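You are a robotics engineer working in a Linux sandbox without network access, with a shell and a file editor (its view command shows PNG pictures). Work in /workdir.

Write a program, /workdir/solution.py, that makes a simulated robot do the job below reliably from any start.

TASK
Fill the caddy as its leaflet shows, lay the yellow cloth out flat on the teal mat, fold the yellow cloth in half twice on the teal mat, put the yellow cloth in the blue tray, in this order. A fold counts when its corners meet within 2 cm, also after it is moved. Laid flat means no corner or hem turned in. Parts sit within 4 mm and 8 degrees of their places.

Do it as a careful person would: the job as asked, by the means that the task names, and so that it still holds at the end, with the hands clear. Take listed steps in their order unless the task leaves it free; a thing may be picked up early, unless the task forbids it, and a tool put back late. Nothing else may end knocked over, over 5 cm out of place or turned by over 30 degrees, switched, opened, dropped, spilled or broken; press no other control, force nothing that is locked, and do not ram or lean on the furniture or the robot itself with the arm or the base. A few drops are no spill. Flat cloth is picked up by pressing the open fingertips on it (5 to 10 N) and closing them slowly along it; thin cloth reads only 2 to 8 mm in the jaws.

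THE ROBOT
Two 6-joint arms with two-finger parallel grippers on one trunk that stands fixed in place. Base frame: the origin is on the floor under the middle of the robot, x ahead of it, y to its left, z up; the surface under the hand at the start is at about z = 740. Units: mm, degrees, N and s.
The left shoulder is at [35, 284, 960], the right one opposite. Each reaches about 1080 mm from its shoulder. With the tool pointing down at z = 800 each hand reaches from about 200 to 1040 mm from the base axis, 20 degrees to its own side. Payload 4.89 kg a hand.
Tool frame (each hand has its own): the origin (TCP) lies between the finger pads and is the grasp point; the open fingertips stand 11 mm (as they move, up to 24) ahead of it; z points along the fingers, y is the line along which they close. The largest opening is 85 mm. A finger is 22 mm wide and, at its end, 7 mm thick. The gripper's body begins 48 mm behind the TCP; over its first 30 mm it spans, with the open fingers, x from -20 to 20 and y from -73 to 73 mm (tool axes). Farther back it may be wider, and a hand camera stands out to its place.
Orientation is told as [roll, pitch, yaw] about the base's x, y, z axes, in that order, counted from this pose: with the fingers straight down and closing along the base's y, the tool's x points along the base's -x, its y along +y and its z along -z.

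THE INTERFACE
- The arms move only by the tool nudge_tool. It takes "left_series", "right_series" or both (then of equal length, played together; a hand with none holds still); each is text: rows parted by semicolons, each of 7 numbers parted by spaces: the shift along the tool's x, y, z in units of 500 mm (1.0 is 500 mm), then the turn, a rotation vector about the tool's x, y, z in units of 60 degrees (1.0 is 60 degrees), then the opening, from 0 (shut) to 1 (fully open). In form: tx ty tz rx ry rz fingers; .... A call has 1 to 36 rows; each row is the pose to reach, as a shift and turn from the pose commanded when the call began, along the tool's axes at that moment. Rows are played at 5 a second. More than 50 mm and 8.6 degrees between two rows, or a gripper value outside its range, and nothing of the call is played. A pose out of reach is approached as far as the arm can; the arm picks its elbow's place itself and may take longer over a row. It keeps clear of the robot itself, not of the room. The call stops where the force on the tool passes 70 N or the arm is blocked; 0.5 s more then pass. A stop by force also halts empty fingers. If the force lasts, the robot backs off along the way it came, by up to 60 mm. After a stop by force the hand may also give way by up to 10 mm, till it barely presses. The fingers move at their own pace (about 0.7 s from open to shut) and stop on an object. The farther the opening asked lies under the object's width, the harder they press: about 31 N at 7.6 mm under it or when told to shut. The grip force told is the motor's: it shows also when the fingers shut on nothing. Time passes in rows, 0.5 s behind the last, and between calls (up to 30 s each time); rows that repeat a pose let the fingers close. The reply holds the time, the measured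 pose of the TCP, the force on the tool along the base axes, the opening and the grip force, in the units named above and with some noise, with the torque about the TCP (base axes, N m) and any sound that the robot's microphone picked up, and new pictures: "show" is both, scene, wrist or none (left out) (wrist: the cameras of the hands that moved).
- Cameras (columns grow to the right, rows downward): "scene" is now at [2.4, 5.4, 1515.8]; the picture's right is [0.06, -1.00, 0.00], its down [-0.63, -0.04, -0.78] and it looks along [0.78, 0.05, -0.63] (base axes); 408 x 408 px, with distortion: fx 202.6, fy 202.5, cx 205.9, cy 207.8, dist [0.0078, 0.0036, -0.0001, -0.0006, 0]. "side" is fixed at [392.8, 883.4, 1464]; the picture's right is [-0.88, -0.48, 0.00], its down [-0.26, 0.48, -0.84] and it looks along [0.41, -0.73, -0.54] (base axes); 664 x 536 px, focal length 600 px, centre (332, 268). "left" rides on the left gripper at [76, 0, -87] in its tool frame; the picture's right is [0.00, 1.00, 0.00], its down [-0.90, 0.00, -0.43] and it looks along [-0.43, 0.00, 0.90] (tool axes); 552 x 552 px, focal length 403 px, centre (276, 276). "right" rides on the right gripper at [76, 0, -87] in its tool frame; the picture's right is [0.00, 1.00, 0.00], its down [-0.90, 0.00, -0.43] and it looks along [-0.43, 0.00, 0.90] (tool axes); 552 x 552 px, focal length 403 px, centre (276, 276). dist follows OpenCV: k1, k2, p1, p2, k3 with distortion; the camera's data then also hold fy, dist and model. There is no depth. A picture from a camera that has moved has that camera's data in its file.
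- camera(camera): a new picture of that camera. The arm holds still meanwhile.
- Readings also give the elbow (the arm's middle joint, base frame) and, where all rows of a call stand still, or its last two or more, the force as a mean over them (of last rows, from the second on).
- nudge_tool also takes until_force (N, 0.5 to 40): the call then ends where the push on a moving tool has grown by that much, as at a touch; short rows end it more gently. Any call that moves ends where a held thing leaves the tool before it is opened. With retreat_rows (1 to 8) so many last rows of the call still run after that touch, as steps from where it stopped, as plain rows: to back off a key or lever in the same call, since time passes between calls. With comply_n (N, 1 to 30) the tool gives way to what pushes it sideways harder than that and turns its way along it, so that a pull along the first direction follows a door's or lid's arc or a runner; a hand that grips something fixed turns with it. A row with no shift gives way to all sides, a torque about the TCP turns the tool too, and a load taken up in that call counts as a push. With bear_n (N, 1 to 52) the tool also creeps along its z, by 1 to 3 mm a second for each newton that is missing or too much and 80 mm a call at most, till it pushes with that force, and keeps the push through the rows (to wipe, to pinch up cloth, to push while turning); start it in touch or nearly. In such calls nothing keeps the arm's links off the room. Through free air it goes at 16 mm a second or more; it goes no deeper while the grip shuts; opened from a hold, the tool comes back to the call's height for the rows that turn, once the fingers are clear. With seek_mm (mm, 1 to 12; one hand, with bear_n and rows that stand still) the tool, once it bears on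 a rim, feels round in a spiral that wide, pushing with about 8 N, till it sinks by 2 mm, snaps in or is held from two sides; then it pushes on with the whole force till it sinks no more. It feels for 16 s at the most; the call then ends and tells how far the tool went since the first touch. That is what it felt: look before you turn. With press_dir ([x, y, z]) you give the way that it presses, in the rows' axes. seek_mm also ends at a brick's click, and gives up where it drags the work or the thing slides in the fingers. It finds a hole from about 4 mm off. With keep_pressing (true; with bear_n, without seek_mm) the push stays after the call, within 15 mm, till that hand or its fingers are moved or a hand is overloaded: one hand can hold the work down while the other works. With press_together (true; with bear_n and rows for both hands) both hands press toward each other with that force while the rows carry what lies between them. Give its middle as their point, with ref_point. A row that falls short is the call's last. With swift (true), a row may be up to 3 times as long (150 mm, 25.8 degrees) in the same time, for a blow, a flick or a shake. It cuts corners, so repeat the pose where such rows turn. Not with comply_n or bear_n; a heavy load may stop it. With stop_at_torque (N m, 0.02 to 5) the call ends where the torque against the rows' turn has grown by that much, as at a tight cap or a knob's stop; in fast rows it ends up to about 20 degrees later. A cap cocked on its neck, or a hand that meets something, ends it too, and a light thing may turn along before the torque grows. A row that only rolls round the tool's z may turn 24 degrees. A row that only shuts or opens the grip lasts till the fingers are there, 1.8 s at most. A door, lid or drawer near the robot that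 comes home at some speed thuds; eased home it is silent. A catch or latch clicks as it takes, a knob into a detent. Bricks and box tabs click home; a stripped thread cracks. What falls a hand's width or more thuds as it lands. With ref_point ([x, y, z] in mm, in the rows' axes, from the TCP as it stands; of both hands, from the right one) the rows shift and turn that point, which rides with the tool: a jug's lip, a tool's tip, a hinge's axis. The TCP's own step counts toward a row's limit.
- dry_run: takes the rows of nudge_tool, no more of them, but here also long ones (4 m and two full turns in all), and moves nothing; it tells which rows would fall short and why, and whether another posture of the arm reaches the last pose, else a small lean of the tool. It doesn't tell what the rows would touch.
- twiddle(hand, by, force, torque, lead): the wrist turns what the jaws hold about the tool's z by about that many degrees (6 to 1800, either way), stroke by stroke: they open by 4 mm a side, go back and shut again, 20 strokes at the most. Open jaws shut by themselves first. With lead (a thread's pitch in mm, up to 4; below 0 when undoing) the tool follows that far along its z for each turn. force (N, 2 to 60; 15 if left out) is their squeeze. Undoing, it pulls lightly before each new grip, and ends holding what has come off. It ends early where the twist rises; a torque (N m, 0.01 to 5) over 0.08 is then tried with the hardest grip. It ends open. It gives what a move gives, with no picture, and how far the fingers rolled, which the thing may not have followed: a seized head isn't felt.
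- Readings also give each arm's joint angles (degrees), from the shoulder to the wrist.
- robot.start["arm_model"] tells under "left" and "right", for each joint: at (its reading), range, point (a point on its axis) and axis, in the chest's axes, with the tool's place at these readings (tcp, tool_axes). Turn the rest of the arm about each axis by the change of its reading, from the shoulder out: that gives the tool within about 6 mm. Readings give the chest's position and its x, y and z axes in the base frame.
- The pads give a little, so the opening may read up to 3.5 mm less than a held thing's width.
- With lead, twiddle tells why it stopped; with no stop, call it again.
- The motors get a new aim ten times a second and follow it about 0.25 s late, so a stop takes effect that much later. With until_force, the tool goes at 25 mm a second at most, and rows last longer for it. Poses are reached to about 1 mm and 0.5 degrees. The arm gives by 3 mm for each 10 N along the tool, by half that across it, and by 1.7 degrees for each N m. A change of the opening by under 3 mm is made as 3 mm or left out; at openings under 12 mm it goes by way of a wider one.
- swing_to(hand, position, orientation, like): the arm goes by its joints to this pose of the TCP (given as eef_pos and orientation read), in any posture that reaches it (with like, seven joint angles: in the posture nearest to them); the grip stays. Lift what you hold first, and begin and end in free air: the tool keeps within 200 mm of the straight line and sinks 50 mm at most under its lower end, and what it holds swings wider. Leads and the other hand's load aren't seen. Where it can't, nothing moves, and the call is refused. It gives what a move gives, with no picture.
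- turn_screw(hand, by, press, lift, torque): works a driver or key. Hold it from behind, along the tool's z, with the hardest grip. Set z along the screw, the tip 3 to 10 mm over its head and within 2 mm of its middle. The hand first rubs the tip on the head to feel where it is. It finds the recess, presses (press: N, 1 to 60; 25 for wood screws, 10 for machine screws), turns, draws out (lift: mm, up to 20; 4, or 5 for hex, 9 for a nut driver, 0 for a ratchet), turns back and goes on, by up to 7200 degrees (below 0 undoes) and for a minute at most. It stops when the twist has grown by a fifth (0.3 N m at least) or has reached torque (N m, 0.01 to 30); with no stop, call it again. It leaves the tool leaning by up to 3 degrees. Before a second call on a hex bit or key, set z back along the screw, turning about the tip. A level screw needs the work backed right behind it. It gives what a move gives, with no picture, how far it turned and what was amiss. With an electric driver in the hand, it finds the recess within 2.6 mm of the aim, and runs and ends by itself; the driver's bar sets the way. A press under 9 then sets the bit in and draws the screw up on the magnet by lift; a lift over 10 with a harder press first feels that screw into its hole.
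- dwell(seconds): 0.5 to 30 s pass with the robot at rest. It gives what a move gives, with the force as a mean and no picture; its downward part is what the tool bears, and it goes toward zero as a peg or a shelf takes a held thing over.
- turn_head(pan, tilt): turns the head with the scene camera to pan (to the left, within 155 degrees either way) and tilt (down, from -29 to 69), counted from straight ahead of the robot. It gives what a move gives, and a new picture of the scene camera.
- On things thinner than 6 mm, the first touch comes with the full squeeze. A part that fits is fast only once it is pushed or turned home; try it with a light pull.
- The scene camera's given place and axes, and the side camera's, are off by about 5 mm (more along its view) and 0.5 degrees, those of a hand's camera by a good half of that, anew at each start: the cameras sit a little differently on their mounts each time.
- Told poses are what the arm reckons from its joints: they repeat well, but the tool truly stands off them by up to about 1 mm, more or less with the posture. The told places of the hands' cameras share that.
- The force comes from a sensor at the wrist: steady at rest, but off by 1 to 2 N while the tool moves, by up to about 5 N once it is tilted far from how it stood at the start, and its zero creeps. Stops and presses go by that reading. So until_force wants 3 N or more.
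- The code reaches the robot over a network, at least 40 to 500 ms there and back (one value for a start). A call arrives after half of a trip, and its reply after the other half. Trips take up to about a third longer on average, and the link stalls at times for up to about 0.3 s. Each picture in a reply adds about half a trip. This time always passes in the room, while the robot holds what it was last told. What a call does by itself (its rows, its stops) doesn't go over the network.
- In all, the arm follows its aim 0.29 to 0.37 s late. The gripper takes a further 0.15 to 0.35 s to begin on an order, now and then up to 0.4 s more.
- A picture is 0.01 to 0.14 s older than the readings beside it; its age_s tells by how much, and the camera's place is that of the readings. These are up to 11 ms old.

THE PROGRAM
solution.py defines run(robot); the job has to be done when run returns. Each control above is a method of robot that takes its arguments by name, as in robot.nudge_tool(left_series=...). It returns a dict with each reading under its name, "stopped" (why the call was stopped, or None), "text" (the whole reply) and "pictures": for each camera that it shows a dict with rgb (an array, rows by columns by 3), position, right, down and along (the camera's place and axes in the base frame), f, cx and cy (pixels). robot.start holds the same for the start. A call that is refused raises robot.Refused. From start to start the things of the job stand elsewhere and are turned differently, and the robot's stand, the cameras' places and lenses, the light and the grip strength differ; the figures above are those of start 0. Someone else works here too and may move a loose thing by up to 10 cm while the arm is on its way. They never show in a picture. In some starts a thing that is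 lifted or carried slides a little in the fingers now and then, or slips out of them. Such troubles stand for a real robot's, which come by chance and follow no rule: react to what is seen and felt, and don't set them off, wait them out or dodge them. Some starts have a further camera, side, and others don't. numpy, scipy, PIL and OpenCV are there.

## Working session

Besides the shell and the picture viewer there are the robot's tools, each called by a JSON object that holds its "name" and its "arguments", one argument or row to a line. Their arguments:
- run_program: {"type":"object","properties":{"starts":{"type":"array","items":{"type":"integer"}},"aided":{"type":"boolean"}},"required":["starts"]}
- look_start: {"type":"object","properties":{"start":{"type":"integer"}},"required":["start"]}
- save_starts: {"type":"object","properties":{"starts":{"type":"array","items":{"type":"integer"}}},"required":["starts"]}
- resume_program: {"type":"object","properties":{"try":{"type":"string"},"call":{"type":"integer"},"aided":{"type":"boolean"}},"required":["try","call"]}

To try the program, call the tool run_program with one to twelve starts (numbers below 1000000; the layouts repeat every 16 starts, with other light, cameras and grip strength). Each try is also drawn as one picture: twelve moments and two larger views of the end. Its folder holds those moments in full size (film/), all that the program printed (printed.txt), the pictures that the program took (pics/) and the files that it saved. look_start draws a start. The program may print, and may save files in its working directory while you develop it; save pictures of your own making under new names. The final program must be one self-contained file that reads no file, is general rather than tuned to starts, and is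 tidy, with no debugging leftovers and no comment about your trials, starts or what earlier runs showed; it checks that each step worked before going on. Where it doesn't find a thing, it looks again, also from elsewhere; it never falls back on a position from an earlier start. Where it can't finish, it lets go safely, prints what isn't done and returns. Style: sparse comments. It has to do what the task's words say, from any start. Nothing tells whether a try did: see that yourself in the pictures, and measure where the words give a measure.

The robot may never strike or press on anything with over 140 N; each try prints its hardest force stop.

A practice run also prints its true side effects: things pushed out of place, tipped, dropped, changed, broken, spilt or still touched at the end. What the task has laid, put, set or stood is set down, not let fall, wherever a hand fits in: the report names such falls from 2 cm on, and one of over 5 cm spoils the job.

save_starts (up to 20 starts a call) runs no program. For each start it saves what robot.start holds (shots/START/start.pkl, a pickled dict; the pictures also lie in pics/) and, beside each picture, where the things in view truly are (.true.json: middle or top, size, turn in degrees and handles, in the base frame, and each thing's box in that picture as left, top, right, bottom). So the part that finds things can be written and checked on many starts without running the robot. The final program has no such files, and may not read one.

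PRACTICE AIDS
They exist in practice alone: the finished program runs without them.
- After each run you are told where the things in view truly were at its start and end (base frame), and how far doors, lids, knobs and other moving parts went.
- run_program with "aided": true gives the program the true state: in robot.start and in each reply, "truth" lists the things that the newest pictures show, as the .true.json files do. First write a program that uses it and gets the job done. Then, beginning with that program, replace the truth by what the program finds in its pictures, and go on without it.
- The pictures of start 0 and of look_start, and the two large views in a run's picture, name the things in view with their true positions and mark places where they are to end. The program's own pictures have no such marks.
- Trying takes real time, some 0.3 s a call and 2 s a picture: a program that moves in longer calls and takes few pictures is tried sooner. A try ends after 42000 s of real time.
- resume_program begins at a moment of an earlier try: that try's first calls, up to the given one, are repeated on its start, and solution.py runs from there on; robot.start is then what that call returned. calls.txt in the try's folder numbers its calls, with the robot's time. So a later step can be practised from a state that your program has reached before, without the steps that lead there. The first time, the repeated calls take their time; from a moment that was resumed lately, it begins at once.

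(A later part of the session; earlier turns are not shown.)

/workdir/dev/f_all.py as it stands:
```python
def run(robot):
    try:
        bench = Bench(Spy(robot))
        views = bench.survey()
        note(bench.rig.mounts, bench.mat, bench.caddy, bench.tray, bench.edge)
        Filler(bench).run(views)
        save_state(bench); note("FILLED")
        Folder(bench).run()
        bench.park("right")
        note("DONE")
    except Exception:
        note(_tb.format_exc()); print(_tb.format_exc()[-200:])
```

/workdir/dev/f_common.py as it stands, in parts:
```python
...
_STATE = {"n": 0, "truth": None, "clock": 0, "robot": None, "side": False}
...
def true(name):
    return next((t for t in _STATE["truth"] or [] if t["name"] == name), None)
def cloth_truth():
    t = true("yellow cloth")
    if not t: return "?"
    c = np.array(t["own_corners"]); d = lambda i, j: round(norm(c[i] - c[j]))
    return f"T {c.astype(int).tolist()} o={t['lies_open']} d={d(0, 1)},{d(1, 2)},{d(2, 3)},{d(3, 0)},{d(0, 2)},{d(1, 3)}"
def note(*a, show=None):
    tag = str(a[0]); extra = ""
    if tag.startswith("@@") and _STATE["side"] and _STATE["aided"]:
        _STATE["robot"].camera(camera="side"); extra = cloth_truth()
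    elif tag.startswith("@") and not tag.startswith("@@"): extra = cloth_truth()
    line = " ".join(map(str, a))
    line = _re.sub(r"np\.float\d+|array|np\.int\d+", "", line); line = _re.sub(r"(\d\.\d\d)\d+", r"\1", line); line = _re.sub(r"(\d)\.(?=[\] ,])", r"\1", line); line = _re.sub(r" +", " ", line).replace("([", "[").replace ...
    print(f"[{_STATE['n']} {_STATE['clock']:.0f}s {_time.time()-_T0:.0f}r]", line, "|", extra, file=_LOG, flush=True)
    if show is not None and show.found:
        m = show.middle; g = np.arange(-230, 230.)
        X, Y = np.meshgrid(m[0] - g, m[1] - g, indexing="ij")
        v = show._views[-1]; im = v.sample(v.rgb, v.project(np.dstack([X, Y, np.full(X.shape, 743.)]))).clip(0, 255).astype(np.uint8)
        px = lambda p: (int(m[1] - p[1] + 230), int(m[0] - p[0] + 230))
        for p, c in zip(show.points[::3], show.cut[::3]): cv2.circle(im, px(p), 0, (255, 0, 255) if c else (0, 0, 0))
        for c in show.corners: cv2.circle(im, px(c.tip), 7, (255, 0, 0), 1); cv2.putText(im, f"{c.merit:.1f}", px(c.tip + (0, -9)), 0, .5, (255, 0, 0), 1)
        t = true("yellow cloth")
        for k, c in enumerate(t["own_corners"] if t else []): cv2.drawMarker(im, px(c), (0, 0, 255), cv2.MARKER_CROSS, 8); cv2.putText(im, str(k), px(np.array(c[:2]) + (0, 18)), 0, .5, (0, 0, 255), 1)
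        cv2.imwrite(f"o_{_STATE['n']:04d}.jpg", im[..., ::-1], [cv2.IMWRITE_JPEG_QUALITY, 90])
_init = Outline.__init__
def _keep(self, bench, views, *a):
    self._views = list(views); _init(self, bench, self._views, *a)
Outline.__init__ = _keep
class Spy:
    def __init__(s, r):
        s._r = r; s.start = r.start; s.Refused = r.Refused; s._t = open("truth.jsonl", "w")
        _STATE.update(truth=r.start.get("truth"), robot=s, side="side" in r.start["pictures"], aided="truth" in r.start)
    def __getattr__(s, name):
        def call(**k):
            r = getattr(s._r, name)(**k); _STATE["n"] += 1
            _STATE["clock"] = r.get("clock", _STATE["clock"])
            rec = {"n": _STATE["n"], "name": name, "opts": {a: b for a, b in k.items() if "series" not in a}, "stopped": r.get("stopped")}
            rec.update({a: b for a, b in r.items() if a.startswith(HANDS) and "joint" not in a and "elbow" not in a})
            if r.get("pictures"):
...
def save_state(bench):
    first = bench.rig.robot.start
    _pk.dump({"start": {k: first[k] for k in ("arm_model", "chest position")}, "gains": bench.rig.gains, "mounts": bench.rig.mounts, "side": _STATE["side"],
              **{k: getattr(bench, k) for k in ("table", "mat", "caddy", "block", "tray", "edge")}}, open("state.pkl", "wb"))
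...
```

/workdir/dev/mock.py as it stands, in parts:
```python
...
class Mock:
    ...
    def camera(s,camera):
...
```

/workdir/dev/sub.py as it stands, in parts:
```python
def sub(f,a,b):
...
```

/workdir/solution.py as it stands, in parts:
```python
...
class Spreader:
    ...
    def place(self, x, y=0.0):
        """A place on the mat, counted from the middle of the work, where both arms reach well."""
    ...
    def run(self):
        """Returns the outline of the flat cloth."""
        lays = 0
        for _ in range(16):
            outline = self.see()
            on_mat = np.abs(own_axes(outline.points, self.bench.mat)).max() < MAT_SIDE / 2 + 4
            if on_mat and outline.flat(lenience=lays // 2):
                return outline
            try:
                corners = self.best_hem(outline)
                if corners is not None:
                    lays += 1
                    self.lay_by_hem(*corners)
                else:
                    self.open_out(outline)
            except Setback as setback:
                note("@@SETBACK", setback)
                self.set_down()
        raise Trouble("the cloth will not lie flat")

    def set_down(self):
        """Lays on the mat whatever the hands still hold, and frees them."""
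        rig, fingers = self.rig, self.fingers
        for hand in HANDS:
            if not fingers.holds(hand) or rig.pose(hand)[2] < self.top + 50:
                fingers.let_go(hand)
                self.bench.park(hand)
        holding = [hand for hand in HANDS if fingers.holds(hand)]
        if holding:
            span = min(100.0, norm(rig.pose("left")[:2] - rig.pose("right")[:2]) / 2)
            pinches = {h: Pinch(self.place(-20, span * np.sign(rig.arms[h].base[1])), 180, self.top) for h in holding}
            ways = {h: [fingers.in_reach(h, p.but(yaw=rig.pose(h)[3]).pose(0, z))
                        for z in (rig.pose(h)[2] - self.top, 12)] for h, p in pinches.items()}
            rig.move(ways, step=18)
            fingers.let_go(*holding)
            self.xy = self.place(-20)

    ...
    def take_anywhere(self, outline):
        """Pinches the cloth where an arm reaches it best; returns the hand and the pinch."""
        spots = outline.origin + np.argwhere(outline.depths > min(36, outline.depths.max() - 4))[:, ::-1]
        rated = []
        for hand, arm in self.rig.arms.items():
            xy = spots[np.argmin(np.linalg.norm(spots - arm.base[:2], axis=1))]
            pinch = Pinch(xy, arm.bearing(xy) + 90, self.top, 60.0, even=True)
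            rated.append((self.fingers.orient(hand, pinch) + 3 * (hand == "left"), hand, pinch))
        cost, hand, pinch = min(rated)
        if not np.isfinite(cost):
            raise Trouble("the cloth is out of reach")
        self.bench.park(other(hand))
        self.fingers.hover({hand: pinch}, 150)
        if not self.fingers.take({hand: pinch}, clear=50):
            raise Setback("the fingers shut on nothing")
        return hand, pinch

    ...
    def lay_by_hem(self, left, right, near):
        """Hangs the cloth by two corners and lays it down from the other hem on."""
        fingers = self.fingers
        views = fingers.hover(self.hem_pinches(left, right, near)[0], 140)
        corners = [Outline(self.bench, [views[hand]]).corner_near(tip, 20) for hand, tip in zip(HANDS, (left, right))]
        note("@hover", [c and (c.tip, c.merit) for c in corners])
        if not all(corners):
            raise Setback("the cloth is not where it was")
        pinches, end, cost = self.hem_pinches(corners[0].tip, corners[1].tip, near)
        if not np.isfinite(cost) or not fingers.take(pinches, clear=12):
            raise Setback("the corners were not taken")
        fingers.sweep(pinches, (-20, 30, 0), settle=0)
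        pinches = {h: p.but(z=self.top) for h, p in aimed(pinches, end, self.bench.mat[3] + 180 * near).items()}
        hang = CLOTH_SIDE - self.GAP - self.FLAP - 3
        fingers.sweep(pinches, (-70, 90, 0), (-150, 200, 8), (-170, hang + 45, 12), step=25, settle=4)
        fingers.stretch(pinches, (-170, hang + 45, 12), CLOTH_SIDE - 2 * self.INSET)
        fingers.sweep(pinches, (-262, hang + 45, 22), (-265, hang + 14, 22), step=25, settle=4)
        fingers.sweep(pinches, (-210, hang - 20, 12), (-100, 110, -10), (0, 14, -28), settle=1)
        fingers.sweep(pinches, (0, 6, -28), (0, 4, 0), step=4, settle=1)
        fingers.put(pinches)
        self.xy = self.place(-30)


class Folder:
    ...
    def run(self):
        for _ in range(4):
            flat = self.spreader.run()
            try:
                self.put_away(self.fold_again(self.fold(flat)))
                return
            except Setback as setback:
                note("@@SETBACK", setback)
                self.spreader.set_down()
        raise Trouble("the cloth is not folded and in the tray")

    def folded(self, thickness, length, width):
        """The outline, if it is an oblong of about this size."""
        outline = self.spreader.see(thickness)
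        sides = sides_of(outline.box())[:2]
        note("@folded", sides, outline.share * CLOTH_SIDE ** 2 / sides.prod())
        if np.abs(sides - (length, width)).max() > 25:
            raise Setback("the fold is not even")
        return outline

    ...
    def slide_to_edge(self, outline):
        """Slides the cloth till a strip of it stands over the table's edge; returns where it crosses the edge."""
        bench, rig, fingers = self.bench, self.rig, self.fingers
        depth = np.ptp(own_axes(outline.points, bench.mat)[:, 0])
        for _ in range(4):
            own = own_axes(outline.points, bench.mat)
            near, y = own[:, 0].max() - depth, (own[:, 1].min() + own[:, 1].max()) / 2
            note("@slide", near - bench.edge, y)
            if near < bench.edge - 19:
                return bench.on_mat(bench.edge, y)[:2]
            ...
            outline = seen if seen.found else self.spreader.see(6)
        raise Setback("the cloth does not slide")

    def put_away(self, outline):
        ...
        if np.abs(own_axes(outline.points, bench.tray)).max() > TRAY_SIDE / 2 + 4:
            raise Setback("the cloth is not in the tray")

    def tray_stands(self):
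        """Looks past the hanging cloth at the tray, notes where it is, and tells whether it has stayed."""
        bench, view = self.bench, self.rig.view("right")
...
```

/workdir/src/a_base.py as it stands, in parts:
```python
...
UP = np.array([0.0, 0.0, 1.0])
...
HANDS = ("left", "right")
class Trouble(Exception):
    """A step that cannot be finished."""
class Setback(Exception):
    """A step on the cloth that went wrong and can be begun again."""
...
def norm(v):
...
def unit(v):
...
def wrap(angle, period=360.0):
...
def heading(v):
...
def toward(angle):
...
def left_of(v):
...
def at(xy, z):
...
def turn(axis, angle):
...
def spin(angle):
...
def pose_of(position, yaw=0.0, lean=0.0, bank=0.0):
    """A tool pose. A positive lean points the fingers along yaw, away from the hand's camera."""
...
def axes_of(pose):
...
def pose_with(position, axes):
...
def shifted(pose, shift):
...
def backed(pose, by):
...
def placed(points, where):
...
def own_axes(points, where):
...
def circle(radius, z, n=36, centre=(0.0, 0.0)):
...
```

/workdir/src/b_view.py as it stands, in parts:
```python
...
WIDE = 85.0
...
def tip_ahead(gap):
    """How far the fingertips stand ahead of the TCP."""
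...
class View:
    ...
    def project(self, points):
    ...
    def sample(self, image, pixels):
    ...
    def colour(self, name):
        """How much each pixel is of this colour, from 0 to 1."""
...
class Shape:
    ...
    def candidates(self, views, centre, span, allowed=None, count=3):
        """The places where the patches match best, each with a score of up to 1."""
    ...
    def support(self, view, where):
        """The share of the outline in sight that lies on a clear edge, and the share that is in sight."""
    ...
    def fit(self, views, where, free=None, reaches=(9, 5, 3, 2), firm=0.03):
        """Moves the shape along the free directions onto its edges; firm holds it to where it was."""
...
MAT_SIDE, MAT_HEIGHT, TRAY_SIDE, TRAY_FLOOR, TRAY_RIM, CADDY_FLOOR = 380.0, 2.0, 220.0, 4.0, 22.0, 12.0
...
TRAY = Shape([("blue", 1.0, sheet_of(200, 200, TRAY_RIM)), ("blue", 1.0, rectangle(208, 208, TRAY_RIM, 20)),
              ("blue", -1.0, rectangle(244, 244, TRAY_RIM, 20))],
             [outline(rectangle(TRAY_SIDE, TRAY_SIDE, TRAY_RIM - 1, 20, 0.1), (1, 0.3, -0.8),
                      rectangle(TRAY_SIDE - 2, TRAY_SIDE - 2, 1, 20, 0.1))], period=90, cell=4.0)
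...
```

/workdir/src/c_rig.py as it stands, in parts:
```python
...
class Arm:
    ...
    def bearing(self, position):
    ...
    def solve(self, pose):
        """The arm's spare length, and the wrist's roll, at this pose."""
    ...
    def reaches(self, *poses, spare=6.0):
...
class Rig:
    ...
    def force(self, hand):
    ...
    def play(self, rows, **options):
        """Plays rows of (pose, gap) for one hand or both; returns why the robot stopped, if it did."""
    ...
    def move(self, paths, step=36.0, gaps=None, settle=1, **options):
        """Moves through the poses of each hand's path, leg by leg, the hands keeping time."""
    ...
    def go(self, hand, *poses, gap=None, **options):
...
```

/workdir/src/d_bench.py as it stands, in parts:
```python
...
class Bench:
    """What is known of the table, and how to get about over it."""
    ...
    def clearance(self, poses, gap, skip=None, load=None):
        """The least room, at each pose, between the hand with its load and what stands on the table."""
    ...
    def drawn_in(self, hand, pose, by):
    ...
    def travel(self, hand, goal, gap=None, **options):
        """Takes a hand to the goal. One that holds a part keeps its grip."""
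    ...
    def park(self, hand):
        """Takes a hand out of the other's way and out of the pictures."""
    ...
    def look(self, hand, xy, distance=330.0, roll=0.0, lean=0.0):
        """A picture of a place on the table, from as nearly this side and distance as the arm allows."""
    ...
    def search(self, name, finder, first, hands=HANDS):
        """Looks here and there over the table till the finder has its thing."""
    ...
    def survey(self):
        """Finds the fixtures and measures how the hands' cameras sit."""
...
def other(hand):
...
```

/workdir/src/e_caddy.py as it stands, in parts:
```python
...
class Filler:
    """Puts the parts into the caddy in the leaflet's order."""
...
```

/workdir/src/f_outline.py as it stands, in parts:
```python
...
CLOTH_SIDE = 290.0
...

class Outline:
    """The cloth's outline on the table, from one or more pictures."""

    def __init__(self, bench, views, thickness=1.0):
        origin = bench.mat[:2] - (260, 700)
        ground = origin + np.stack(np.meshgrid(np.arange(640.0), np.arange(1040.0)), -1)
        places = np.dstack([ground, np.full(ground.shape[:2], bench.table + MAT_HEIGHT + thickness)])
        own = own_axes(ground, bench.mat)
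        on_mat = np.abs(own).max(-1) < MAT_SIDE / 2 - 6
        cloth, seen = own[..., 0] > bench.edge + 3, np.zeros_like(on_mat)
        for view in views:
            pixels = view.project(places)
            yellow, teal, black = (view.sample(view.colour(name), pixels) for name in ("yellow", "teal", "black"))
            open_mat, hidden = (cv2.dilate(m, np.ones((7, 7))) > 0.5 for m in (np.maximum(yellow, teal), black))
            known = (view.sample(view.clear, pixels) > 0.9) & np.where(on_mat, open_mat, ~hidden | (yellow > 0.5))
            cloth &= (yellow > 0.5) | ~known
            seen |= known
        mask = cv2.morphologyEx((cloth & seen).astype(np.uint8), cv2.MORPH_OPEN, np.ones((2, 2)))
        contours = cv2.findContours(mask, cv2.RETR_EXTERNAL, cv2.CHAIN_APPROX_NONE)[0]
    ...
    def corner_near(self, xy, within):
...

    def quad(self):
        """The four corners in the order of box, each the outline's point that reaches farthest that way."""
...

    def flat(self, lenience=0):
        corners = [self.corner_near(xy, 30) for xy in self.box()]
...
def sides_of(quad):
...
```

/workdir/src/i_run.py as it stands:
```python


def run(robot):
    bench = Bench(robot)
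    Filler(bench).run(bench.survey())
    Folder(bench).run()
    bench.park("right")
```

```bash
cd /workdir; mkdir -p dev/old; cp src/f_outline.py src/g_pinch.py src/h_cloth.py dev/old/; rm src/g_pinch.py
PYTHONPATH=dev python3 - <<'E'
from sub import *
import inspect,sub as S; print(inspect.getsource(S))
s=open('src/f_outline.py').read()
a=s.index('class Outline:'); b=s.index('        mask = cv2.morph')
s=s[:a]+'''class Outline:
    """The cloth's outline at the height of the table, in the mat's axes, from one or more pictures."""

    def __init__(self, bench, views, about, thickness=1.0):
        origin = np.rint(about) - 330
        ground = origin + np.stack(np.meshgrid(np.arange(660.0), np.arange(660.0)), -1)
        places = placed(np.dstack([ground, np.full(ground.shape[:2], MAT_HEIGHT + thickness)]), bench.mat)
        on_mat = np.abs(ground).max(-1) < MAT_SIDE / 2 - 6
        cloth, seen = np.ones_like(on_mat), np.zeros_like(on_mat)
        for view in views:
            pixels = view.project(places)
            yellow, teal, black = (view.sample(view.colour(name), pixels) for name in ("yellow", "teal", "black"))
            open_mat, hidden = (cv2.dilate(m, np.ones((7, 7))) > 0.5 for m in (np.maximum(yellow, teal), black))
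            known = (view.sample(view.clear, pixels) > 0.9) & np.where(on_mat, open_mat, ~hidden | (yellow > 0.5))
            cloth &= (yellow > 0.5) | ~known
            seen |= known
'''+s[b:]
a=s.index('    def quad(self):'); b=s.index('    def flat(')
s=s[:a]+'''    def tip_near(self, xy):
        corner = self.corner_near(xy, 30)
        return corner.tip if corner else self.points[np.argmin(np.linalg.norm(self.points - xy, axis=1))]

    def quad(self):
        """The four corners in the order of box."""
        return np.array([self.tip_near(xy) for xy in self.box()])

    def nearest_at(self, y):
        """How near to the robot the cloth comes at this y, over a finger's width."""
        strips = [self.points[np.abs(self.points[:, 1] - y - aside) < 1.5, 0] for aside in (-8, 0, 8)]
        return float(np.mean([x.min() if len(x) else np.inf for x in strips]))

    def open_hem(self):
        """Whether the side toward the robot looks like a whole hem with both its corners."""
        left, right = (self.corner_near(xy, 60) for xy in self.box()[:2])
        return bool(self.share > 0.7 and left and right and min(left.merit, right.merit) > 0.2
                    and 235 < norm(left.tip - right.tip) < 310 and abs(heading(left.tip - right.tip) - 90) < 35)

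'''+s[b:]
open('src/f_outline.py','w').write(s)
E
cat > src/g_fingers.py <<'E'


# ---------------------------------------------------------------- handling cloth

OUTER = {"left": 1.0, "right": -1.0}


class Grip:
    """Where a hand's fingertips are, in the mat's axes. They close along out, and a bank points them away from it."""

    def __init__(self, place, z, side, out=180.0, lean=0.0, bank=0.0):
        self.place, self.z, self.side, self.out = np.array(place[:2], float), z, side, out
        self.lean, self.bank = lean, bank

    def but(self, **changes):
        changed = copy.copy(self)
        vars(changed).update(changes)
        return changed


def middle_of(grips):
    return np.mean([grip.place for grip in grips.values()], 0)


def moved(grips, shift, angle=0.0):
    """The same grips, turned about their middle and shifted together."""
    middle = middle_of(grips)
    return {hand: grip.but(place=middle + shift + spin(angle)[:2, :2] @ (grip.place - middle), out=grip.out + angle)
            for hand, grip in grips.items()}


def abreast(middle, span, z, lean=0.0):
    return {hand: Grip(middle + np.array([0.0, side * span / 2]), z, side, lean=lean) for hand, side in OUTER.items()}


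class Fingers:
    """The ways in which the hands take, slide, carry and let go of cloth."""

    GIVE = 0.3

    def __init__(self, bench):
        self.bench, self.rig = bench, bench.rig

    def pose(self, grip, gap=0.0, above=0.0):
        out = self.bench.mat[3] + grip.out
        yaw = out + 90 * grip.side
        axes = turn(at(toward(out + 90), 0), grip.bank) @ axes_of(pose_of((0, 0, 0), yaw, grip.lean))
        tips = self.bench.on_mat(*grip.place, grip.z + above + 11 * abs(axes[2, 0]))
        pose = pose_with(tips - tip_ahead(gap) * axes[:, 2], axes)
        pose[3] = yaw + wrap(pose[3] - yaw)
        return pose

    def tips(self, hand):
        """Where the shut fingertips are, in the mat's axes."""
        tips = backed(self.rig.pose(hand), -tip_ahead(0))[:3]
        return at(own_axes(tips, self.bench.mat), tips[2] - self.bench.table)

    def in_reach(self, hand, pose):
        """The pose, tipped outward about the shut fingertips as far as the arm needs."""
        arm, tips = self.rig.arms[hand], backed(pose, -tip_ahead(0))[:3]
        for tilt in range(0, 63, 3):
            axes = turn(at(toward(arm.bearing(tips) - 90), 0), tilt) @ axes_of(pose)
            tipped = backed(pose_with(tips, axes), tip_ahead(0))
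            if arm.solve(tipped)[0] >= 12 or axes[2, 2] > -0.55:
                break
        return tipped

    @staticmethod
    def check(stopped):
        if stopped:
            raise Setback(stopped)

    def holds(self, hand):
        return self.rig.gaps[hand] == 0 and self.rig.gap(hand) > 0.0

    def rise(self, *hands, by=70.0):
        self.rig.move({h: [self.in_reach(h, shifted(self.rig.pose(h), z * UP)) for z in (15, by)] for h in hands},
                      step=22, settle=0)

    # -- a pinch from above

    def orient(self, hand, grip, gap):
        """Gives the grip its best side for the camera and its best lean; returns what they cost."""
        arm, best = self.rig.arms[hand], (np.inf, grip.side, 0.0)
        for lean in (0, 8, -8, 16, -16, 24, -24, 31, -31, 37, -37):
            for side in (1, -1) if abs(lean) / 7 < best[0] else ():
                poses = [self.pose(grip.but(side=side, lean=lean), *how) for how in ((gap, 0), (0, 25))]
                if arm.reaches(*poses, spare=9):
                    room = self.bench.clearance(poses[:1], gap)[0]
                    cost = abs(lean) / 7 + abs(arm.solve(poses[0])[1]) / 120 + max(0, 24 - room) / 3
                    if room > 6 and cost < best[0]:
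                        best = (cost, side, lean)
        cost, grip.side, grip.lean = best
        return cost

    def hover(self, hand, grip, back):
        pose = backed(self.pose(grip, WIDE), back)
        while self.rig.arms[hand].solve(pose)[0] < 12:
            pose = self.bench.drawn_in(hand, pose, 8)
        self.check(self.bench.travel(hand, pose, WIDE, settle=2))
        return self.rig.view(hand)

    def pinch(self, hand, grip, gap, force=8.0):
        """Presses the open fingertips on the cloth and shuts them along it."""
        rig = self.rig
        self.check(rig.go(hand, self.in_reach(hand, self.pose(grip, gap, 60)), self.pose(grip, gap, 22), gap=gap, step=18, settle=3))
        zero = rig.force(hand)[2]
        rig.go(hand, self.pose(grip, gap, -8), step=5, until_force=3)
        for _ in range(4):
            push = rig.force(hand)[2] - zero
            note("press", round(push, 1), self.tips(hand))
            if abs(push - force) < 0.25 * force:
                break
            rig.go(hand, shifted(rig.pose(hand), -(self.GIVE * (force - push) + 1.3 * (push < 2)) * UP), settle=2)
        here, gaps = rig.pose(hand), np.linspace(gap, 0, int(gap / 4.4) + 2)
        rig.play({hand: [(backed(here, tip_ahead(a) - tip_ahead(gap)), b) for a, b in zip(gaps, gaps[1:])]
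                  + [(backed(here, tip_ahead(0) - tip_ahead(gap)), 0.0)] * 3})
        self.rise(hand, by=30)
        note("@@pinched", grip.place, grip.out, grip.lean, rig.gap(hand))
        return rig.gap(hand) > 1.1

    # -- at the table's edge

    def slide(self, presses, gap, shift, angle=0.0):
        """Presses the fingertips lightly on the cloth, and moves it with them."""
        rig = self.rig
        self.check(rig.move({h: [self.in_reach(h, self.pose(p, gap, 70)), self.pose(p, gap, 9)] for h, p in presses.items()},
                            gaps=dict.fromkeys(presses, gap), step=30, settle=2))
        zero = {h: rig.force(h) for h in presses}
        rig.move({h: [rig.pose(h)] for h in presses}, settle=5, bear_n=5)
        presses = {h: p.but(z=p.z + (rig.pose(h) - self.pose(p, gap))[2]) for h, p in presses.items()}
        note("pressed", [(p.z, rig.force(h) - zero[h]) for h, p in presses.items()])
        ways = [moved(presses, share * shift, share * angle) for share in np.linspace(0, 1, 2 + int(abs(angle) / 10))[1:]]
        stopped = rig.move({h: [self.pose(way[h], gap) for way in ways] for h in presses}, step=9, bear_n=5)
        note("@@slid", shift, angle, stopped, [(self.tips(h), rig.force(h) - zero[h]) for h in presses])
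        self.rise(*presses)

    def clamp(self, grips, gap=52.0):
        """Takes cloth that stands over the table's edge by its faces."""
        rig = self.rig
        grips = {hand: grip.but(bank=62) for hand, grip in grips.items()}
        before = moved(grips, np.array([-48.0, 0.0]))
        self.check(rig.move({h: [self.pose(g, 0, 70), self.pose(g)] for h, g in before.items()}, gaps=dict.fromkeys(grips, gap)))
        self.check(rig.move({h: [self.pose(g)] for h, g in grips.items()}, step=8, until_force=8))
        note("@@at edge", [g.place for g in grips.values()], eyes=grips)
        rig.play({h: [(rig.pose(h), g) for g in np.r_[np.linspace(gap, 0, 5)[1:], 0, 0, 0]] for h in grips})
        note("@@clamped", [rig.gap(h) for h in grips], eyes=grips)
        self.sweep(grips, (4, 10, 62), (-8, 45, 55), settle=0)

    # -- in the air

    def sweep(self, grips, *stations, step=20, settle=2):
        """Carries the cloth through stations: how far toward out from the grips, how high, and how banked."""
        self.check(self.rig.move({
            hand: [self.in_reach(hand, self.pose(grip.but(place=grip.place + along * toward(grip.out), bank=bank), 0, above))
                   for along, above, bank in stations] for hand, grip in grips.items()}, step=step, settle=settle))
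        note("@@swept" if settle else "swept", stations[-1], [(self.rig.gap(h), self.tips(h).round()) for h in grips])
        if not all(map(self.holds, grips)):
            raise Setback("the cloth has slipped from the fingers")

    def stretch(self, most):
        """Parts the hands till the cloth between them is taut; returns how far apart they may stay."""
        rig = self.rig
        span = norm(self.tips("left") - self.tips("right"))
        apart = at(toward(self.bench.mat[3] + 90), 0) * max(most - span, 0) / 2
        stopped = rig.move({h: [shifted(rig.pose(h), side * apart)] for h, side in OUTER.items()}, step=3, until_force=3)
        note("stretch", span, norm(self.tips("left") - self.tips("right")), stopped, rig.force("left"), rig.force("right"))
        return norm(self.tips("left") - self.tips("right")) - (10 if stopped else 4)

    def drop(self, *hands):
        self.rig.grip(dict.fromkeys(hands, 50.0), rows=1)
        self.rise(*hands)

    def slip_out(self, grips, rising=0.1):
        """Lifts the upper finger off the cloth and draws the lower one out from under it."""
        rig, rows = self.rig, {}
        for hand, grip in grips.items():
            gap, here = rig.gap(hand) + 16, rig.pose(hand)
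            closing = axes_of(here)[:, 1]
            here = shifted(here, 8 * closing * np.sign(closing[2]))
            out = at(toward(self.bench.mat[3] + grip.out), rising)
            rows[hand] = [(shifted(here, far * out), gap) for far in (0, 0, 0, 0, 5, 10, 16, 23, 30, 38)]
        rig.play(rows)
        self.rise(*grips)
E
cat > src/h_cloth.py <<'E'


# ---------------------------------------------------------------- spreading, folding and putting away the cloth

class Cloth:
    """The work on the cloth. It is taken by its faces where it has been made to stand over the table's edge."""

    TOP, OVERHANG, STANDOFF, INSET = MAT_HEIGHT + 1, 28.0, 9.0, 22.0

    def __init__(self, bench):
        self.bench, self.rig, self.fingers = bench, bench.rig, Fingers(bench)
        self.edge = bench.edge
        self.lane = -np.clip(0.15 * bench.mat[1], -30, 30)
        self.xy = np.array([140.0, -320.0])

    def run(self):
        for _ in range(3):
            flat = self.spread()
            try:
                self.put_away(self.fold_again(self.fold_once(flat)))
                return
            except Setback as setback:
                note("@@SETBACK", setback)
                self.set_down()
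        raise Trouble("the cloth is not folded and in the tray")

    # -- looking

    def outline(self, views, thickness=1.0):
        outline = Outline(self.bench, views, self.xy, thickness)
        if not outline.found:
            raise Setback("the cloth is not where it was")
        return outline

    def find(self, thickness=1.0):
        """The cloth's whole outline, wherever it lies, as the right hand sees it from two sides or more."""
        bench, arm, views = self.bench, self.rig.arms["right"], []

        def sighted(view, xy):
            outline = Outline(bench, [view], own_axes(xy, bench.mat), thickness)
            return outline.middle if outline.found else None

        bench.park("left")
        for yaw in (0, 90, -50, 140, 30):
            xy = bench.on_mat(*self.xy)[:2]
            views.append(bench.look("right", xy, 410, roll=yaw - arm.bearing(xy)))
            outline = Outline(bench, views, self.xy, thickness)
            if not outline.found:
                self.xy, views = bench.search("yellow cloth", sighted, xy), []
                bench.park("left")
            elif outline.whole and len(views) > 1:
                break
            else:
                self.xy = outline.middle if outline.whole else (outline.middle + outline.points[outline.cut].mean(0)) / 2
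        outline = self.outline(views, thickness)
        self.xy = outline.middle
        note("@find", len(views), round(outline.share, 2), show=outline)
        return outline

    def watch(self, hands, x, y, span, bank):
        """What these hands see from well above the table, their cameras looking in from both sides."""
        fingers = self.fingers
        grips = abreast(np.array([x, y]), span, 0.0)
        fingers.check(self.rig.move({h: [fingers.in_reach(h, fingers.pose(grips[h].but(bank=bank), WIDE, 250))] for h in hands},
                                    gaps=dict.fromkeys(hands, WIDE), step=44, settle=3))
        return {hand: self.rig.view(hand) for hand in hands}

    def watch_edge(self, hands, y, span):
        self.xy = np.array([self.edge + 120, y])
        return self.watch(hands, self.edge - 75, y, span, 25)

    def see(self, xy, thickness=1.0):
        """The outline of the cloth that has been laid down here."""
        self.xy = np.array(xy)
        outline = self.outline(self.watch(HANDS, xy[0] - 45, xy[1], 220, 10).values(), thickness)
        note("@see", round(outline.share, 2), outline.whole, sides_of(outline.box())[:2], sides_of(outline.quad()).round(),
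             [(round(c.angle), round(c.blunt), round(c.merit, 1)) for c in outline.corners], show=outline)
        self.xy = outline.middle
        return outline

    # -- taking

    def take_heap(self, outline):
        """Pinches the cloth beside a tip that sticks out, which keeps the pinch off the cloth's diagonal."""
        fingers, gap = self.fingers, 48.0
        tip = max(outline.points, key=lambda p: norm(p - outline.middle) - 0.5 * norm(p))
        inward = unit(outline.middle - tip)
        target = tip + 65 * inward - 35 * left_of(inward) * np.sign(left_of(inward)[0])
        spots = outline.origin + 8 * np.argwhere(outline.depths[::8, ::8] > 14)[:, ::-1]
        base = own_axes(self.rig.arms["right"].base, self.bench.mat)
        best = (np.inf, None)
        for xy in sorted(spots, key=lambda p: norm(p - target)):
            if norm(xy - target) / 12 > best[0]:
                break
            for out in heading(xy - base) + np.array([90, 65, 115]):
                feet = [xy + a * toward(out) + b * toward(out + 90) for a in (-gap / 2 - 7, gap / 2 + 7) for b in (-11, 11)]
                if outline.depth(np.array(feet)).min() > 3:
                    grip = Grip(xy, self.TOP, 1, out)
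                    best = min(best, (fingers.orient("right", grip, gap) + norm(xy - target) / 12, grip), key=lambda b: b[0])
                    break
        grip = best[1]
        if grip is None:
            raise Trouble("the cloth is out of reach")
        seen = self.outline([fingers.hover("right", grip, 170)])
        note("@hover", tip, target, grip.place, seen.depth(grip.place[None]), norm(seen.middle - outline.middle), show=seen)
        if seen.depth(grip.place[None])[0] < 10:
            raise Setback("the cloth is not where it was")
        if not fingers.pinch("right", grip, gap):
            raise Setback("the fingers shut on nothing")
        away = unit(base - grip.place)
        fingers.sweep({"right": grip.but(out=heading(away), lean=0.0, side=np.sign(toward(grip.out + 90 * grip.side) @ left_of(away)))},
                      (30, 200, 0), (70, 390, 0), step=28, settle=0)

    def take_tip(self, hand, outline):
        """Takes the cloth by the tip that trails toward the robot, while the other hand holds on."""
        fingers, holder = self.fingers, other(hand)
        for _ in range(4):
            tip = outline.points[np.argmin(outline.points[:, 0])]
            missing = tip[0] - (self.edge - self.OVERHANG - 7)
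            if abs(missing) < 9:
                y = outline.points[np.abs(outline.points[:, 0] - tip[0] - 8) < 8, 1]
                y = y[np.abs(y - tip[1]) < 30].mean()
                fingers.clamp({hand: Grip((self.edge - self.STANDOFF, y), 2.0, OUTER[hand])})
                return
            x = max(tip[0] + 58, self.edge + 16)
            row = np.c_[np.full(121, x), tip[1] + np.arange(-60, 61)]
            press = row[np.argmax(np.minimum(outline.depth(row), 18) - np.abs(row[:, 1] - tip[1]) / 10)]
            if missing > 0:
                self.rig.go(holder, shifted(self.rig.pose(holder), at(-missing * toward(self.bench.mat[3]), 0)), settle=0)
            fingers.slide({hand: Grip(press, self.TOP + 3, -1, 90)}, 12.0, np.array([-missing * (1 if missing > 0 else 1.4), 0]))
            outline = self.outline(self.watch_edge([hand], tip[1], 0).values())
            note("@tip", outline.points[:, 0].min() - self.edge, show=outline)
        raise Setback("the cloth does not slide")

    def slide_hem(self, left, right, thickness):
        """Slides the hem between these corners over the table's edge."""
        middle, span, out = (left + right) / 2, norm(left - right), heading(left - right) + 90
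        goal = np.array([self.edge - self.OVERHANG, np.clip(middle[1], self.lane - 25, self.lane + 25)])
        behind = max(self.OVERHANG + 18, self.edge + 18 - min(left[0], right[0]))
        if span > 200:
            presses = {h: Grip(goal + (behind, side * (span / 2 - 42)), thickness + 2, -1, 90) for h, side in OUTER.items()}
        else:
            presses = {"right": Grip(goal + (behind, 0), thickness + 2, -1, 90)}
        self.slide_to(presses, goal, middle, out, 40.0 if span > 200 else 76.0)
        return goal[1]

    def slide_to(self, presses, goal, middle, out, gap):
        """Slides a hem from middle, facing out, to the goal, facing the robot. The presses are given at their end."""
        angle, end = wrap(180 - out), middle_of(presses)
        start = middle + spin(-angle)[:2, :2] @ (end - goal)
        self.fingers.slide(moved(presses, start - end, -angle), gap, end - start, angle)

    def take_hem(self, y, width, thickness, hands=HANDS):
        """Takes the hem that lies about the table's edge; returns the grips, and each corner's place from its grip."""
        for _ in range(4):
            views = self.watch_edge(HANDS, y, max(width - 70, 170))
            box = self.outline(views.values(), thickness).box()
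            own = {hand: self.outline([views[hand]], thickness) for hand in HANDS}
            corners = {hand: own[hand].tip_near(xy) for hand, xy in zip(HANDS, box)}
            grips = {}
            for hand in hands:
                y = corners[hand][1] - OUTER[hand] * self.INSET if len(hands) > 1 else box[:2, 1].mean()
                grips[hand] = Grip((self.edge - self.STANDOFF, y), thickness / 2 + 1, OUTER[hand], lean=20.0 * (width < 200 and len(hands) > 1))
            over = np.array([self.edge - own[hand].nearest_at(grip.place[1]) for hand, grip in grips.items()])
            note("@hem", over, [c.round() for c in corners.values()], show=own["left"], also=own["right"])
            if np.abs(over - self.OVERHANG).max() < 7:
                self.fingers.clamp(grips)
                return grips, {h: np.array([self.STANDOFF - o, OUTER[h] * self.INSET]) for h, o in zip(grips, over)}
            ends = list(corners.values())
            if len(hands) > 1 and np.isfinite(over).all():
                ends = [np.array([self.edge - o, corner[1]]) for o, corner in zip(over, ends)]
            y = self.slide_hem(*ends, thickness)
        raise Setback("the cloth does not slide")

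    def set_down(self):
        """Lays on the mat whatever the hands still hold, and frees them."""
        rig, fingers = self.rig, self.fingers
        for hand in HANDS:
            if not fingers.holds(hand) or fingers.tips(hand)[2] < 40:
                fingers.drop(hand)
                self.bench.park(hand)
        holding = [hand for hand in HANDS if fingers.holds(hand)]
        if holding:
            self.xy = np.array([-30.0, self.lane])
            grips = abreast(self.xy, 150 * (len(holding) - 1), self.TOP)
            rig.move({h: [fingers.in_reach(h, fingers.pose(grips[h], 0, z)) for z in (fingers.tips(h)[2], 15)] for h in holding}, step=20)
            fingers.drop(*holding)

    # -- spreading

    def trail(self):
        """Hangs the cloth between both hands before the table, and draws it up over the edge."""
        fingers, middle = self.fingers, np.array([self.edge + 238, self.lane - 20])
        span = np.clip(norm(fingers.tips("left") - fingers.tips("right")) - 25, 130, 300)
        fingers.sweep(abreast(middle, span, self.TOP, 25), (130, 170, 15), (290, 320, 0), step=26)
        span = fingers.stretch(400)
        fingers.sweep(abreast(middle, span, self.TOP, 25), (290, 305, 0), (280, 190, 0), step=24, settle=0)
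        grips = abreast(middle, span, self.TOP, 10)
        height = next((z for z in range(15, 150, 15) if self.bench.clearance([fingers.pose(grips["left"], 50, z)], 50)[0] > 15), 150)
        fingers.sweep(grips, (110, max(80, height), -5), (0, height, -5), step=18)
        return middle[1]

    def open_out(self, outline):
        """The lowest tip of a hanging cloth is a corner, and with that one held it is a neighbouring corner."""
        fingers, hand, y = self.fingers, "left", self.lane - 20
        self.take_heap(outline)
        fingers.sweep({"right": Grip((self.edge + 275, y - 30), self.TOP, -1)}, (330, 390, 0), (330, 230, 0), (0, 130, 0), step=26)
        for _ in range(5):
            outline = self.outline(self.watch_edge([hand], y, 60).values())
            note("@trailed", round(outline.share, 2), outline.points[:, 0].min() - self.edge, outline.open_hem(), show=outline)
            if outline.open_hem():
                break
            self.take_tip(hand, outline)
            y, hand = self.trail(), other(hand)
            fingers.drop(hand)
        self.set_down()
        return y

    def lay_flat(self, y):
        fingers = self.fingers
        grips, _ = self.take_hem(y, CLOTH_SIDE, 1.0)
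        depth, middle = self.OVERHANG - self.STANDOFF, np.array([-MAT_SIDE / 2 + 38, self.lane])
        hang, span = CLOTH_SIDE - depth, grips["left"].place[1] - grips["right"].place[1]
        fingers.sweep(abreast(middle, span, self.TOP), (20, 190, 30), (-100, hang + 45, 15), step=26)
        grips = abreast(middle, fingers.stretch(CLOTH_SIDE - 2 * self.INSET + 4), self.TOP)
        fingers.sweep(grips, (-130, hang + 45, 15), (-298, hang + 40, 25), (-300, hang + 12, 25), step=24, settle=4)
        fingers.sweep(grips, (-245, hang - 25, 25), (-120, 122, 35), (-25, 22, 50), (0, 8, 52), step=18)
        fingers.slip_out(grips)
        return self.see(middle + (CLOTH_SIDE / 2 - depth, 0))

    def spread(self):
        """Returns the outline of the flat cloth."""
        outline, lays = None, 0
        for _ in range(8):
            try:
                outline = outline or self.find()
                if np.abs(outline.points).max() < MAT_SIDE / 2 + 4 and outline.flat(lenience=lays // 2):
                    return outline
                y = self.slide_hem(*outline.quad()[:2], 1.0) if outline.open_hem() else self.open_out(outline)
                outline, lays = self.lay_flat(y), lays + 1
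            except Setback as setback:
                note("@@SETBACK", setback)
                self.set_down()
                outline = None
        raise Trouble("the cloth will not lie flat")

    # -- folding

    def fold(self, y, width, thickness, near):
        """Hangs the cloth by its near hem, lays half of it away from the robot and brings the hem back over it."""
        fingers = self.fingers
        grips, offsets = self.take_hem(y, width, thickness)
        depth, half = -np.mean([offset[0] for offset in offsets.values()]), CLOTH_SIDE / 2
        hang, rest = CLOTH_SIDE - depth, half - depth
        grips = moved({h: g.but(z=MAT_HEIGHT + thickness) for h, g in grips.items()}, (near + depth, self.lane) - middle_of(grips))
        fingers.sweep(grips, (60, 190, 30), (28, hang + 35, 8), (28, hang + 10, 0), step=24, settle=4)
        fingers.sweep(grips, (-30, hang - 28, -10), (-rest - 15, rest + 10, -15), step=16, settle=3)
        lower = {}
        for hand, grip in grips.items():
            outline = self.outline([self.rig.view(hand)], thickness)
            corner = outline.corner_near(grip.place + offsets[hand], 55)
            note("@lower", hand, corner and (corner.tip - grip.place - offsets[hand], corner.tip, corner.merit), show=outline)
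            if corner is None:
                raise Setback("the lower hem does not lie flat")
            lower[hand] = corner.tip
        angle = heading(lower["left"] - lower["right"]) - heading(sum(OUTER[h] * (g.place + offsets[h]) for h, g in grips.items()))
        ends = np.mean([lower[h] - spin(angle)[:2, :2] @ offsets[h] for h in HANDS], 0)
        grips = moved(grips, ends - middle_of(grips), angle)
        fingers.sweep(grips, (-rest, rest + 8, 0), (-75, 100, 25), (-30, 48, 42), step=14)
        note("@@near", eyes=grips)
        fingers.sweep(grips, (0, 9 + thickness, 52), step=10)
        note("@@placed", eyes=grips)
        fingers.slip_out(grips)
        return self.folded(ends + (rest / 2, 0), 3 * thickness, width, half)

    def folded(self, xy, thickness, width, length):
        """The outline, if it is an oblong of about this size."""
        outline = self.see(xy, thickness)
        if np.abs(sides_of(outline.box())[:2] - (width, length)).max() > 35:
            raise Setback("the fold is not even")
        return outline

    def fold_once(self, flat):
        note("@FLAT")
        return self.fold(self.slide_hem(*flat.quad()[:2], 1.0), CLOTH_SIDE, 1.0, -150.0)

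    def fold_again(self, strip):
        """Turns the doubled cloth so that one end stands over the edge, and folds it from there."""
        note("@FOLD1")
        box, goal = strip.box(), np.array([self.edge - self.OVERHANG, self.lane])
        near, ends = ("right", box[1:3]) if self.bench.mat[1] > 0 else ("left", box[[3, 0]])
        presses = {hand: Grip(goal + (behind, 0), 8.0, -1, 90) for hand, behind in ((near, 50), (other(near), 255))}
        self.slide_to(presses, goal, ends.mean(0), heading(ends[0] - ends[1]) + 90, 64.0)
        return self.fold(goal[1], CLOTH_SIDE / 2, 3.0, -172.0)

    def put_away(self, stack):
        bench, fingers = self.bench, self.fingers
        note("@FOLD2")
        grips, _ = self.take_hem(self.slide_hem(*stack.box()[:2], 9.0), CLOTH_SIDE / 2, 6.0, ["right"])
        hang = CLOTH_SIDE / 2 - self.OVERHANG + self.STANDOFF
        fingers.sweep(grips, (-60, 110, 35), (-90, hang + 60, 10), settle=0)
        for _ in range(4):
            out, tray = 180 + wrap(bench.tray[3] - bench.mat[3], 90), own_axes(bench.tray, bench.mat)
            grips = {"right": Grip(tray + 42 * toward(out), TRAY_FLOOR, -1, out)}
            fingers.sweep(grips, (-150, hang + 70, 10), step=26, settle=3)
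            if self.tray_stands():
                break
        fingers.sweep(grips, (-175, hang + 60, 15), (-165, hang + 22, 15), (-95, hang - 25, 20), (0, 12, 40), step=16)
        fingers.slip_out(grips, 0.7)
        self.xy = tray
        outline = self.find(9)
        note("@TRAY", sides_of(outline.box())[:2])
        if np.abs(own_axes(placed(np.c_[outline.points, 0 * outline.points[:, 0]], bench.mat), bench.tray)).max() > TRAY_SIDE / 2 + 4:
            raise Setback("the cloth is not in the tray")

    def tray_stands(self):
        """Looks past the hanging cloth at the tray, notes where it is, and tells whether it has stayed."""
        bench, view = self.bench, self.rig.view("right")
        view.clear *= cv2.dilate(view.colour("yellow"), np.ones((13, 13))) < 0.3
        was = bench.tray
        fits = [TRAY.fit([view], where, reaches=(14, 7, 4, 2))
                for where, _ in TRAY.candidates([view], was[:3], 130)]
        best = max(fits, key=lambda where: np.prod(TRAY.support(view, where)))
        note("@tray", best - was, TRAY.support(view, best))
        if TRAY.support(view, best)[0] > 0.6:
            bench.tray = best
        return norm(bench.tray[:2] - was[:2]) < 8
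E
sed -i 's/Folder(bench)/Cloth(bench)/' src/i_run.py dev/f_all.py
python3 - <<'E'
s=open('/workdir/dev/f_common.py').read()
a=s.index('def cloth_truth'); b=s.index('_init = Outline')
s=s[:a]+'''def cloth_truth():
    t = true("yellow cloth")
    if not t: return "?"
    c = np.array(t["own_corners"]); d = lambda i, j: round(norm(c[i] - c[j])); m = _STATE.get("mat", np.zeros(6))
    own = np.c_[own_axes(c, m), c[:, 2] - m[2]].round().astype(int)
    return "T " + " ".join(",".join(map(str, p)) for p in own) + f" o={t['lies_open']} d={d(0, 1)},{d(1, 2)},{d(2, 3)},{d(3, 0)},{d(0, 2)},{d(1, 3)}"
class Late(BaseException): pass
def _draw(show, name):
    m = show.middle; g = np.arange(-230, 230.); mat = _STATE["mat"]
    m = np.clip(m, show.origin + 250, show.origin + 410)
    X, Y = np.meshgrid(m[0] - g, m[1] - g, indexing="ij")
    v = show._views[-1]; im = v.sample(v.rgb, v.project(placed(np.dstack([X, Y, np.full(X.shape, 3.)]), mat))).clip(0, 255).astype(np.uint8)
    px = lambda p: (int(m[1] - p[1] + 230), int(m[0] - p[0] + 230))
    for p, c in zip(show.points[::3], show.cut[::3]): cv2.circle(im, px(p), 0, (255, 0, 255) if c else (0, 0, 0))
    for c in show.corners: cv2.circle(im, px(c.tip), 7, (255, 0, 0), 1); cv2.putText(im, f"{c.merit:.1f}", px(c.tip + (0, -9)), 0, .5, (255, 0, 0), 1)
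    t = true("yellow cloth")
    for k, c in enumerate(t["own_corners"] if t else []):
        c = own_axes(c, mat); cv2.drawMarker(im, px(c), (0, 0, 255), cv2.MARKER_CROSS, 8); cv2.putText(im, str(k), px(c + (0, 18)), 0, .5, (0, 0, 255), 1)
    cv2.imwrite(name, im[..., ::-1], [cv2.IMWRITE_JPEG_QUALITY, 90])
def note(*a, show=None, also=None, eyes=()):
    tag = str(a[0]); extra = ""; n = _STATE["n"]
    if tag.startswith("@@") and _STATE["aided"]:
        for cam in list(eyes) or ["side" if _STATE["side"] else "scene"]:
            rgb = _STATE["robot"].camera(camera=cam)["pictures"][cam]["rgb"]
            cv2.imwrite(f"p_{n:04d}_{cam}.jpg", np.asarray(rgb)[..., ::-1], [cv2.IMWRITE_JPEG_QUALITY, 92])
        extra = cloth_truth()
    elif tag.startswith("@") and not tag.startswith("@@"): extra = cloth_truth()
    line = " ".join(map(str, a))
    if "Traceback" not in line: line = line.replace("\\n", " ")
    line = _re.sub(r"np\\.float\\d+|array|np\\.int\\d+", "", line); line = _re.sub(r"(\\d\\.\\d\\d)\\d+", r"\\1", line); line = _re.sub(r"(\\d)\\.(?=[\\] ,])", r"\\1", line); line = _re.sub(r" +", " ", line).replace("([", "[").replace("])", "]").replace("[ ", "[")
    print(f"[{n} {_STATE['clock']:.0f}s {_time.time()-_T0:.0f}r]", line, "|", extra, file=_LOG, flush=True)
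    if show is not None and show.found: _draw(show, f"o_{n:04d}.jpg")
    if also is not None and also.found: _draw(also, f"o_{n:04d}b.jpg")
    if _time.time() - _T0 > _STATE.get("cap", 1e9) or tag in _STATE.get("until", ()):
        _STATE["cap"] = 1e9; _STATE["until"] = (); raise Late()
'''+s[b:]
s=s.replace("    first = bench.rig.robot.start\n","    first = bench.rig.robot.start; _STATE['mat'] = bench.mat\n")
open('/workdir/dev/f_common.py','w').write(s)
open('/workdir/dev/f_all.py','w').write('''def run(robot):
    _STATE["cap"] = CAP
    try:
        bench = Bench(Spy(robot))
        views = bench.survey()
        note(bench.rig.mounts, bench.mat, bench.caddy, bench.tray, bench.edge)
        Filler(bench).run(views)
        save_state(bench); note("FILLED")
        Cloth(bench).run()
        bench.park("right")
        note("DONE")
    except Late:
        note("LATE")
    except Exception:
        note(_tb.format_exc()); print(_tb.format_exc()[-200:])
CAP = 2700
''')
E
dev/build.sh dev/f_common.py dev/f_all.py
```

```text
def sub(f,a,b):
    f='/workdir/src/'+f if '/' not in f else f
    s=open(f).read(); assert s.count(a)==1,(f,a,s.count(a)); open(f,'w').write(s.replace(a,b))
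def between(f,a,b,new):
    f='/workdir/src/'+f if '/' not in f else f
    s=open(f).read(); assert s.count(a)==1,(f,a,s.count(a)); i=s.index(a); j=s.index(b,i+1) if b else len(s); open(f,'w').write(s[:i]+new+s[j:])

1866 solution.py
```

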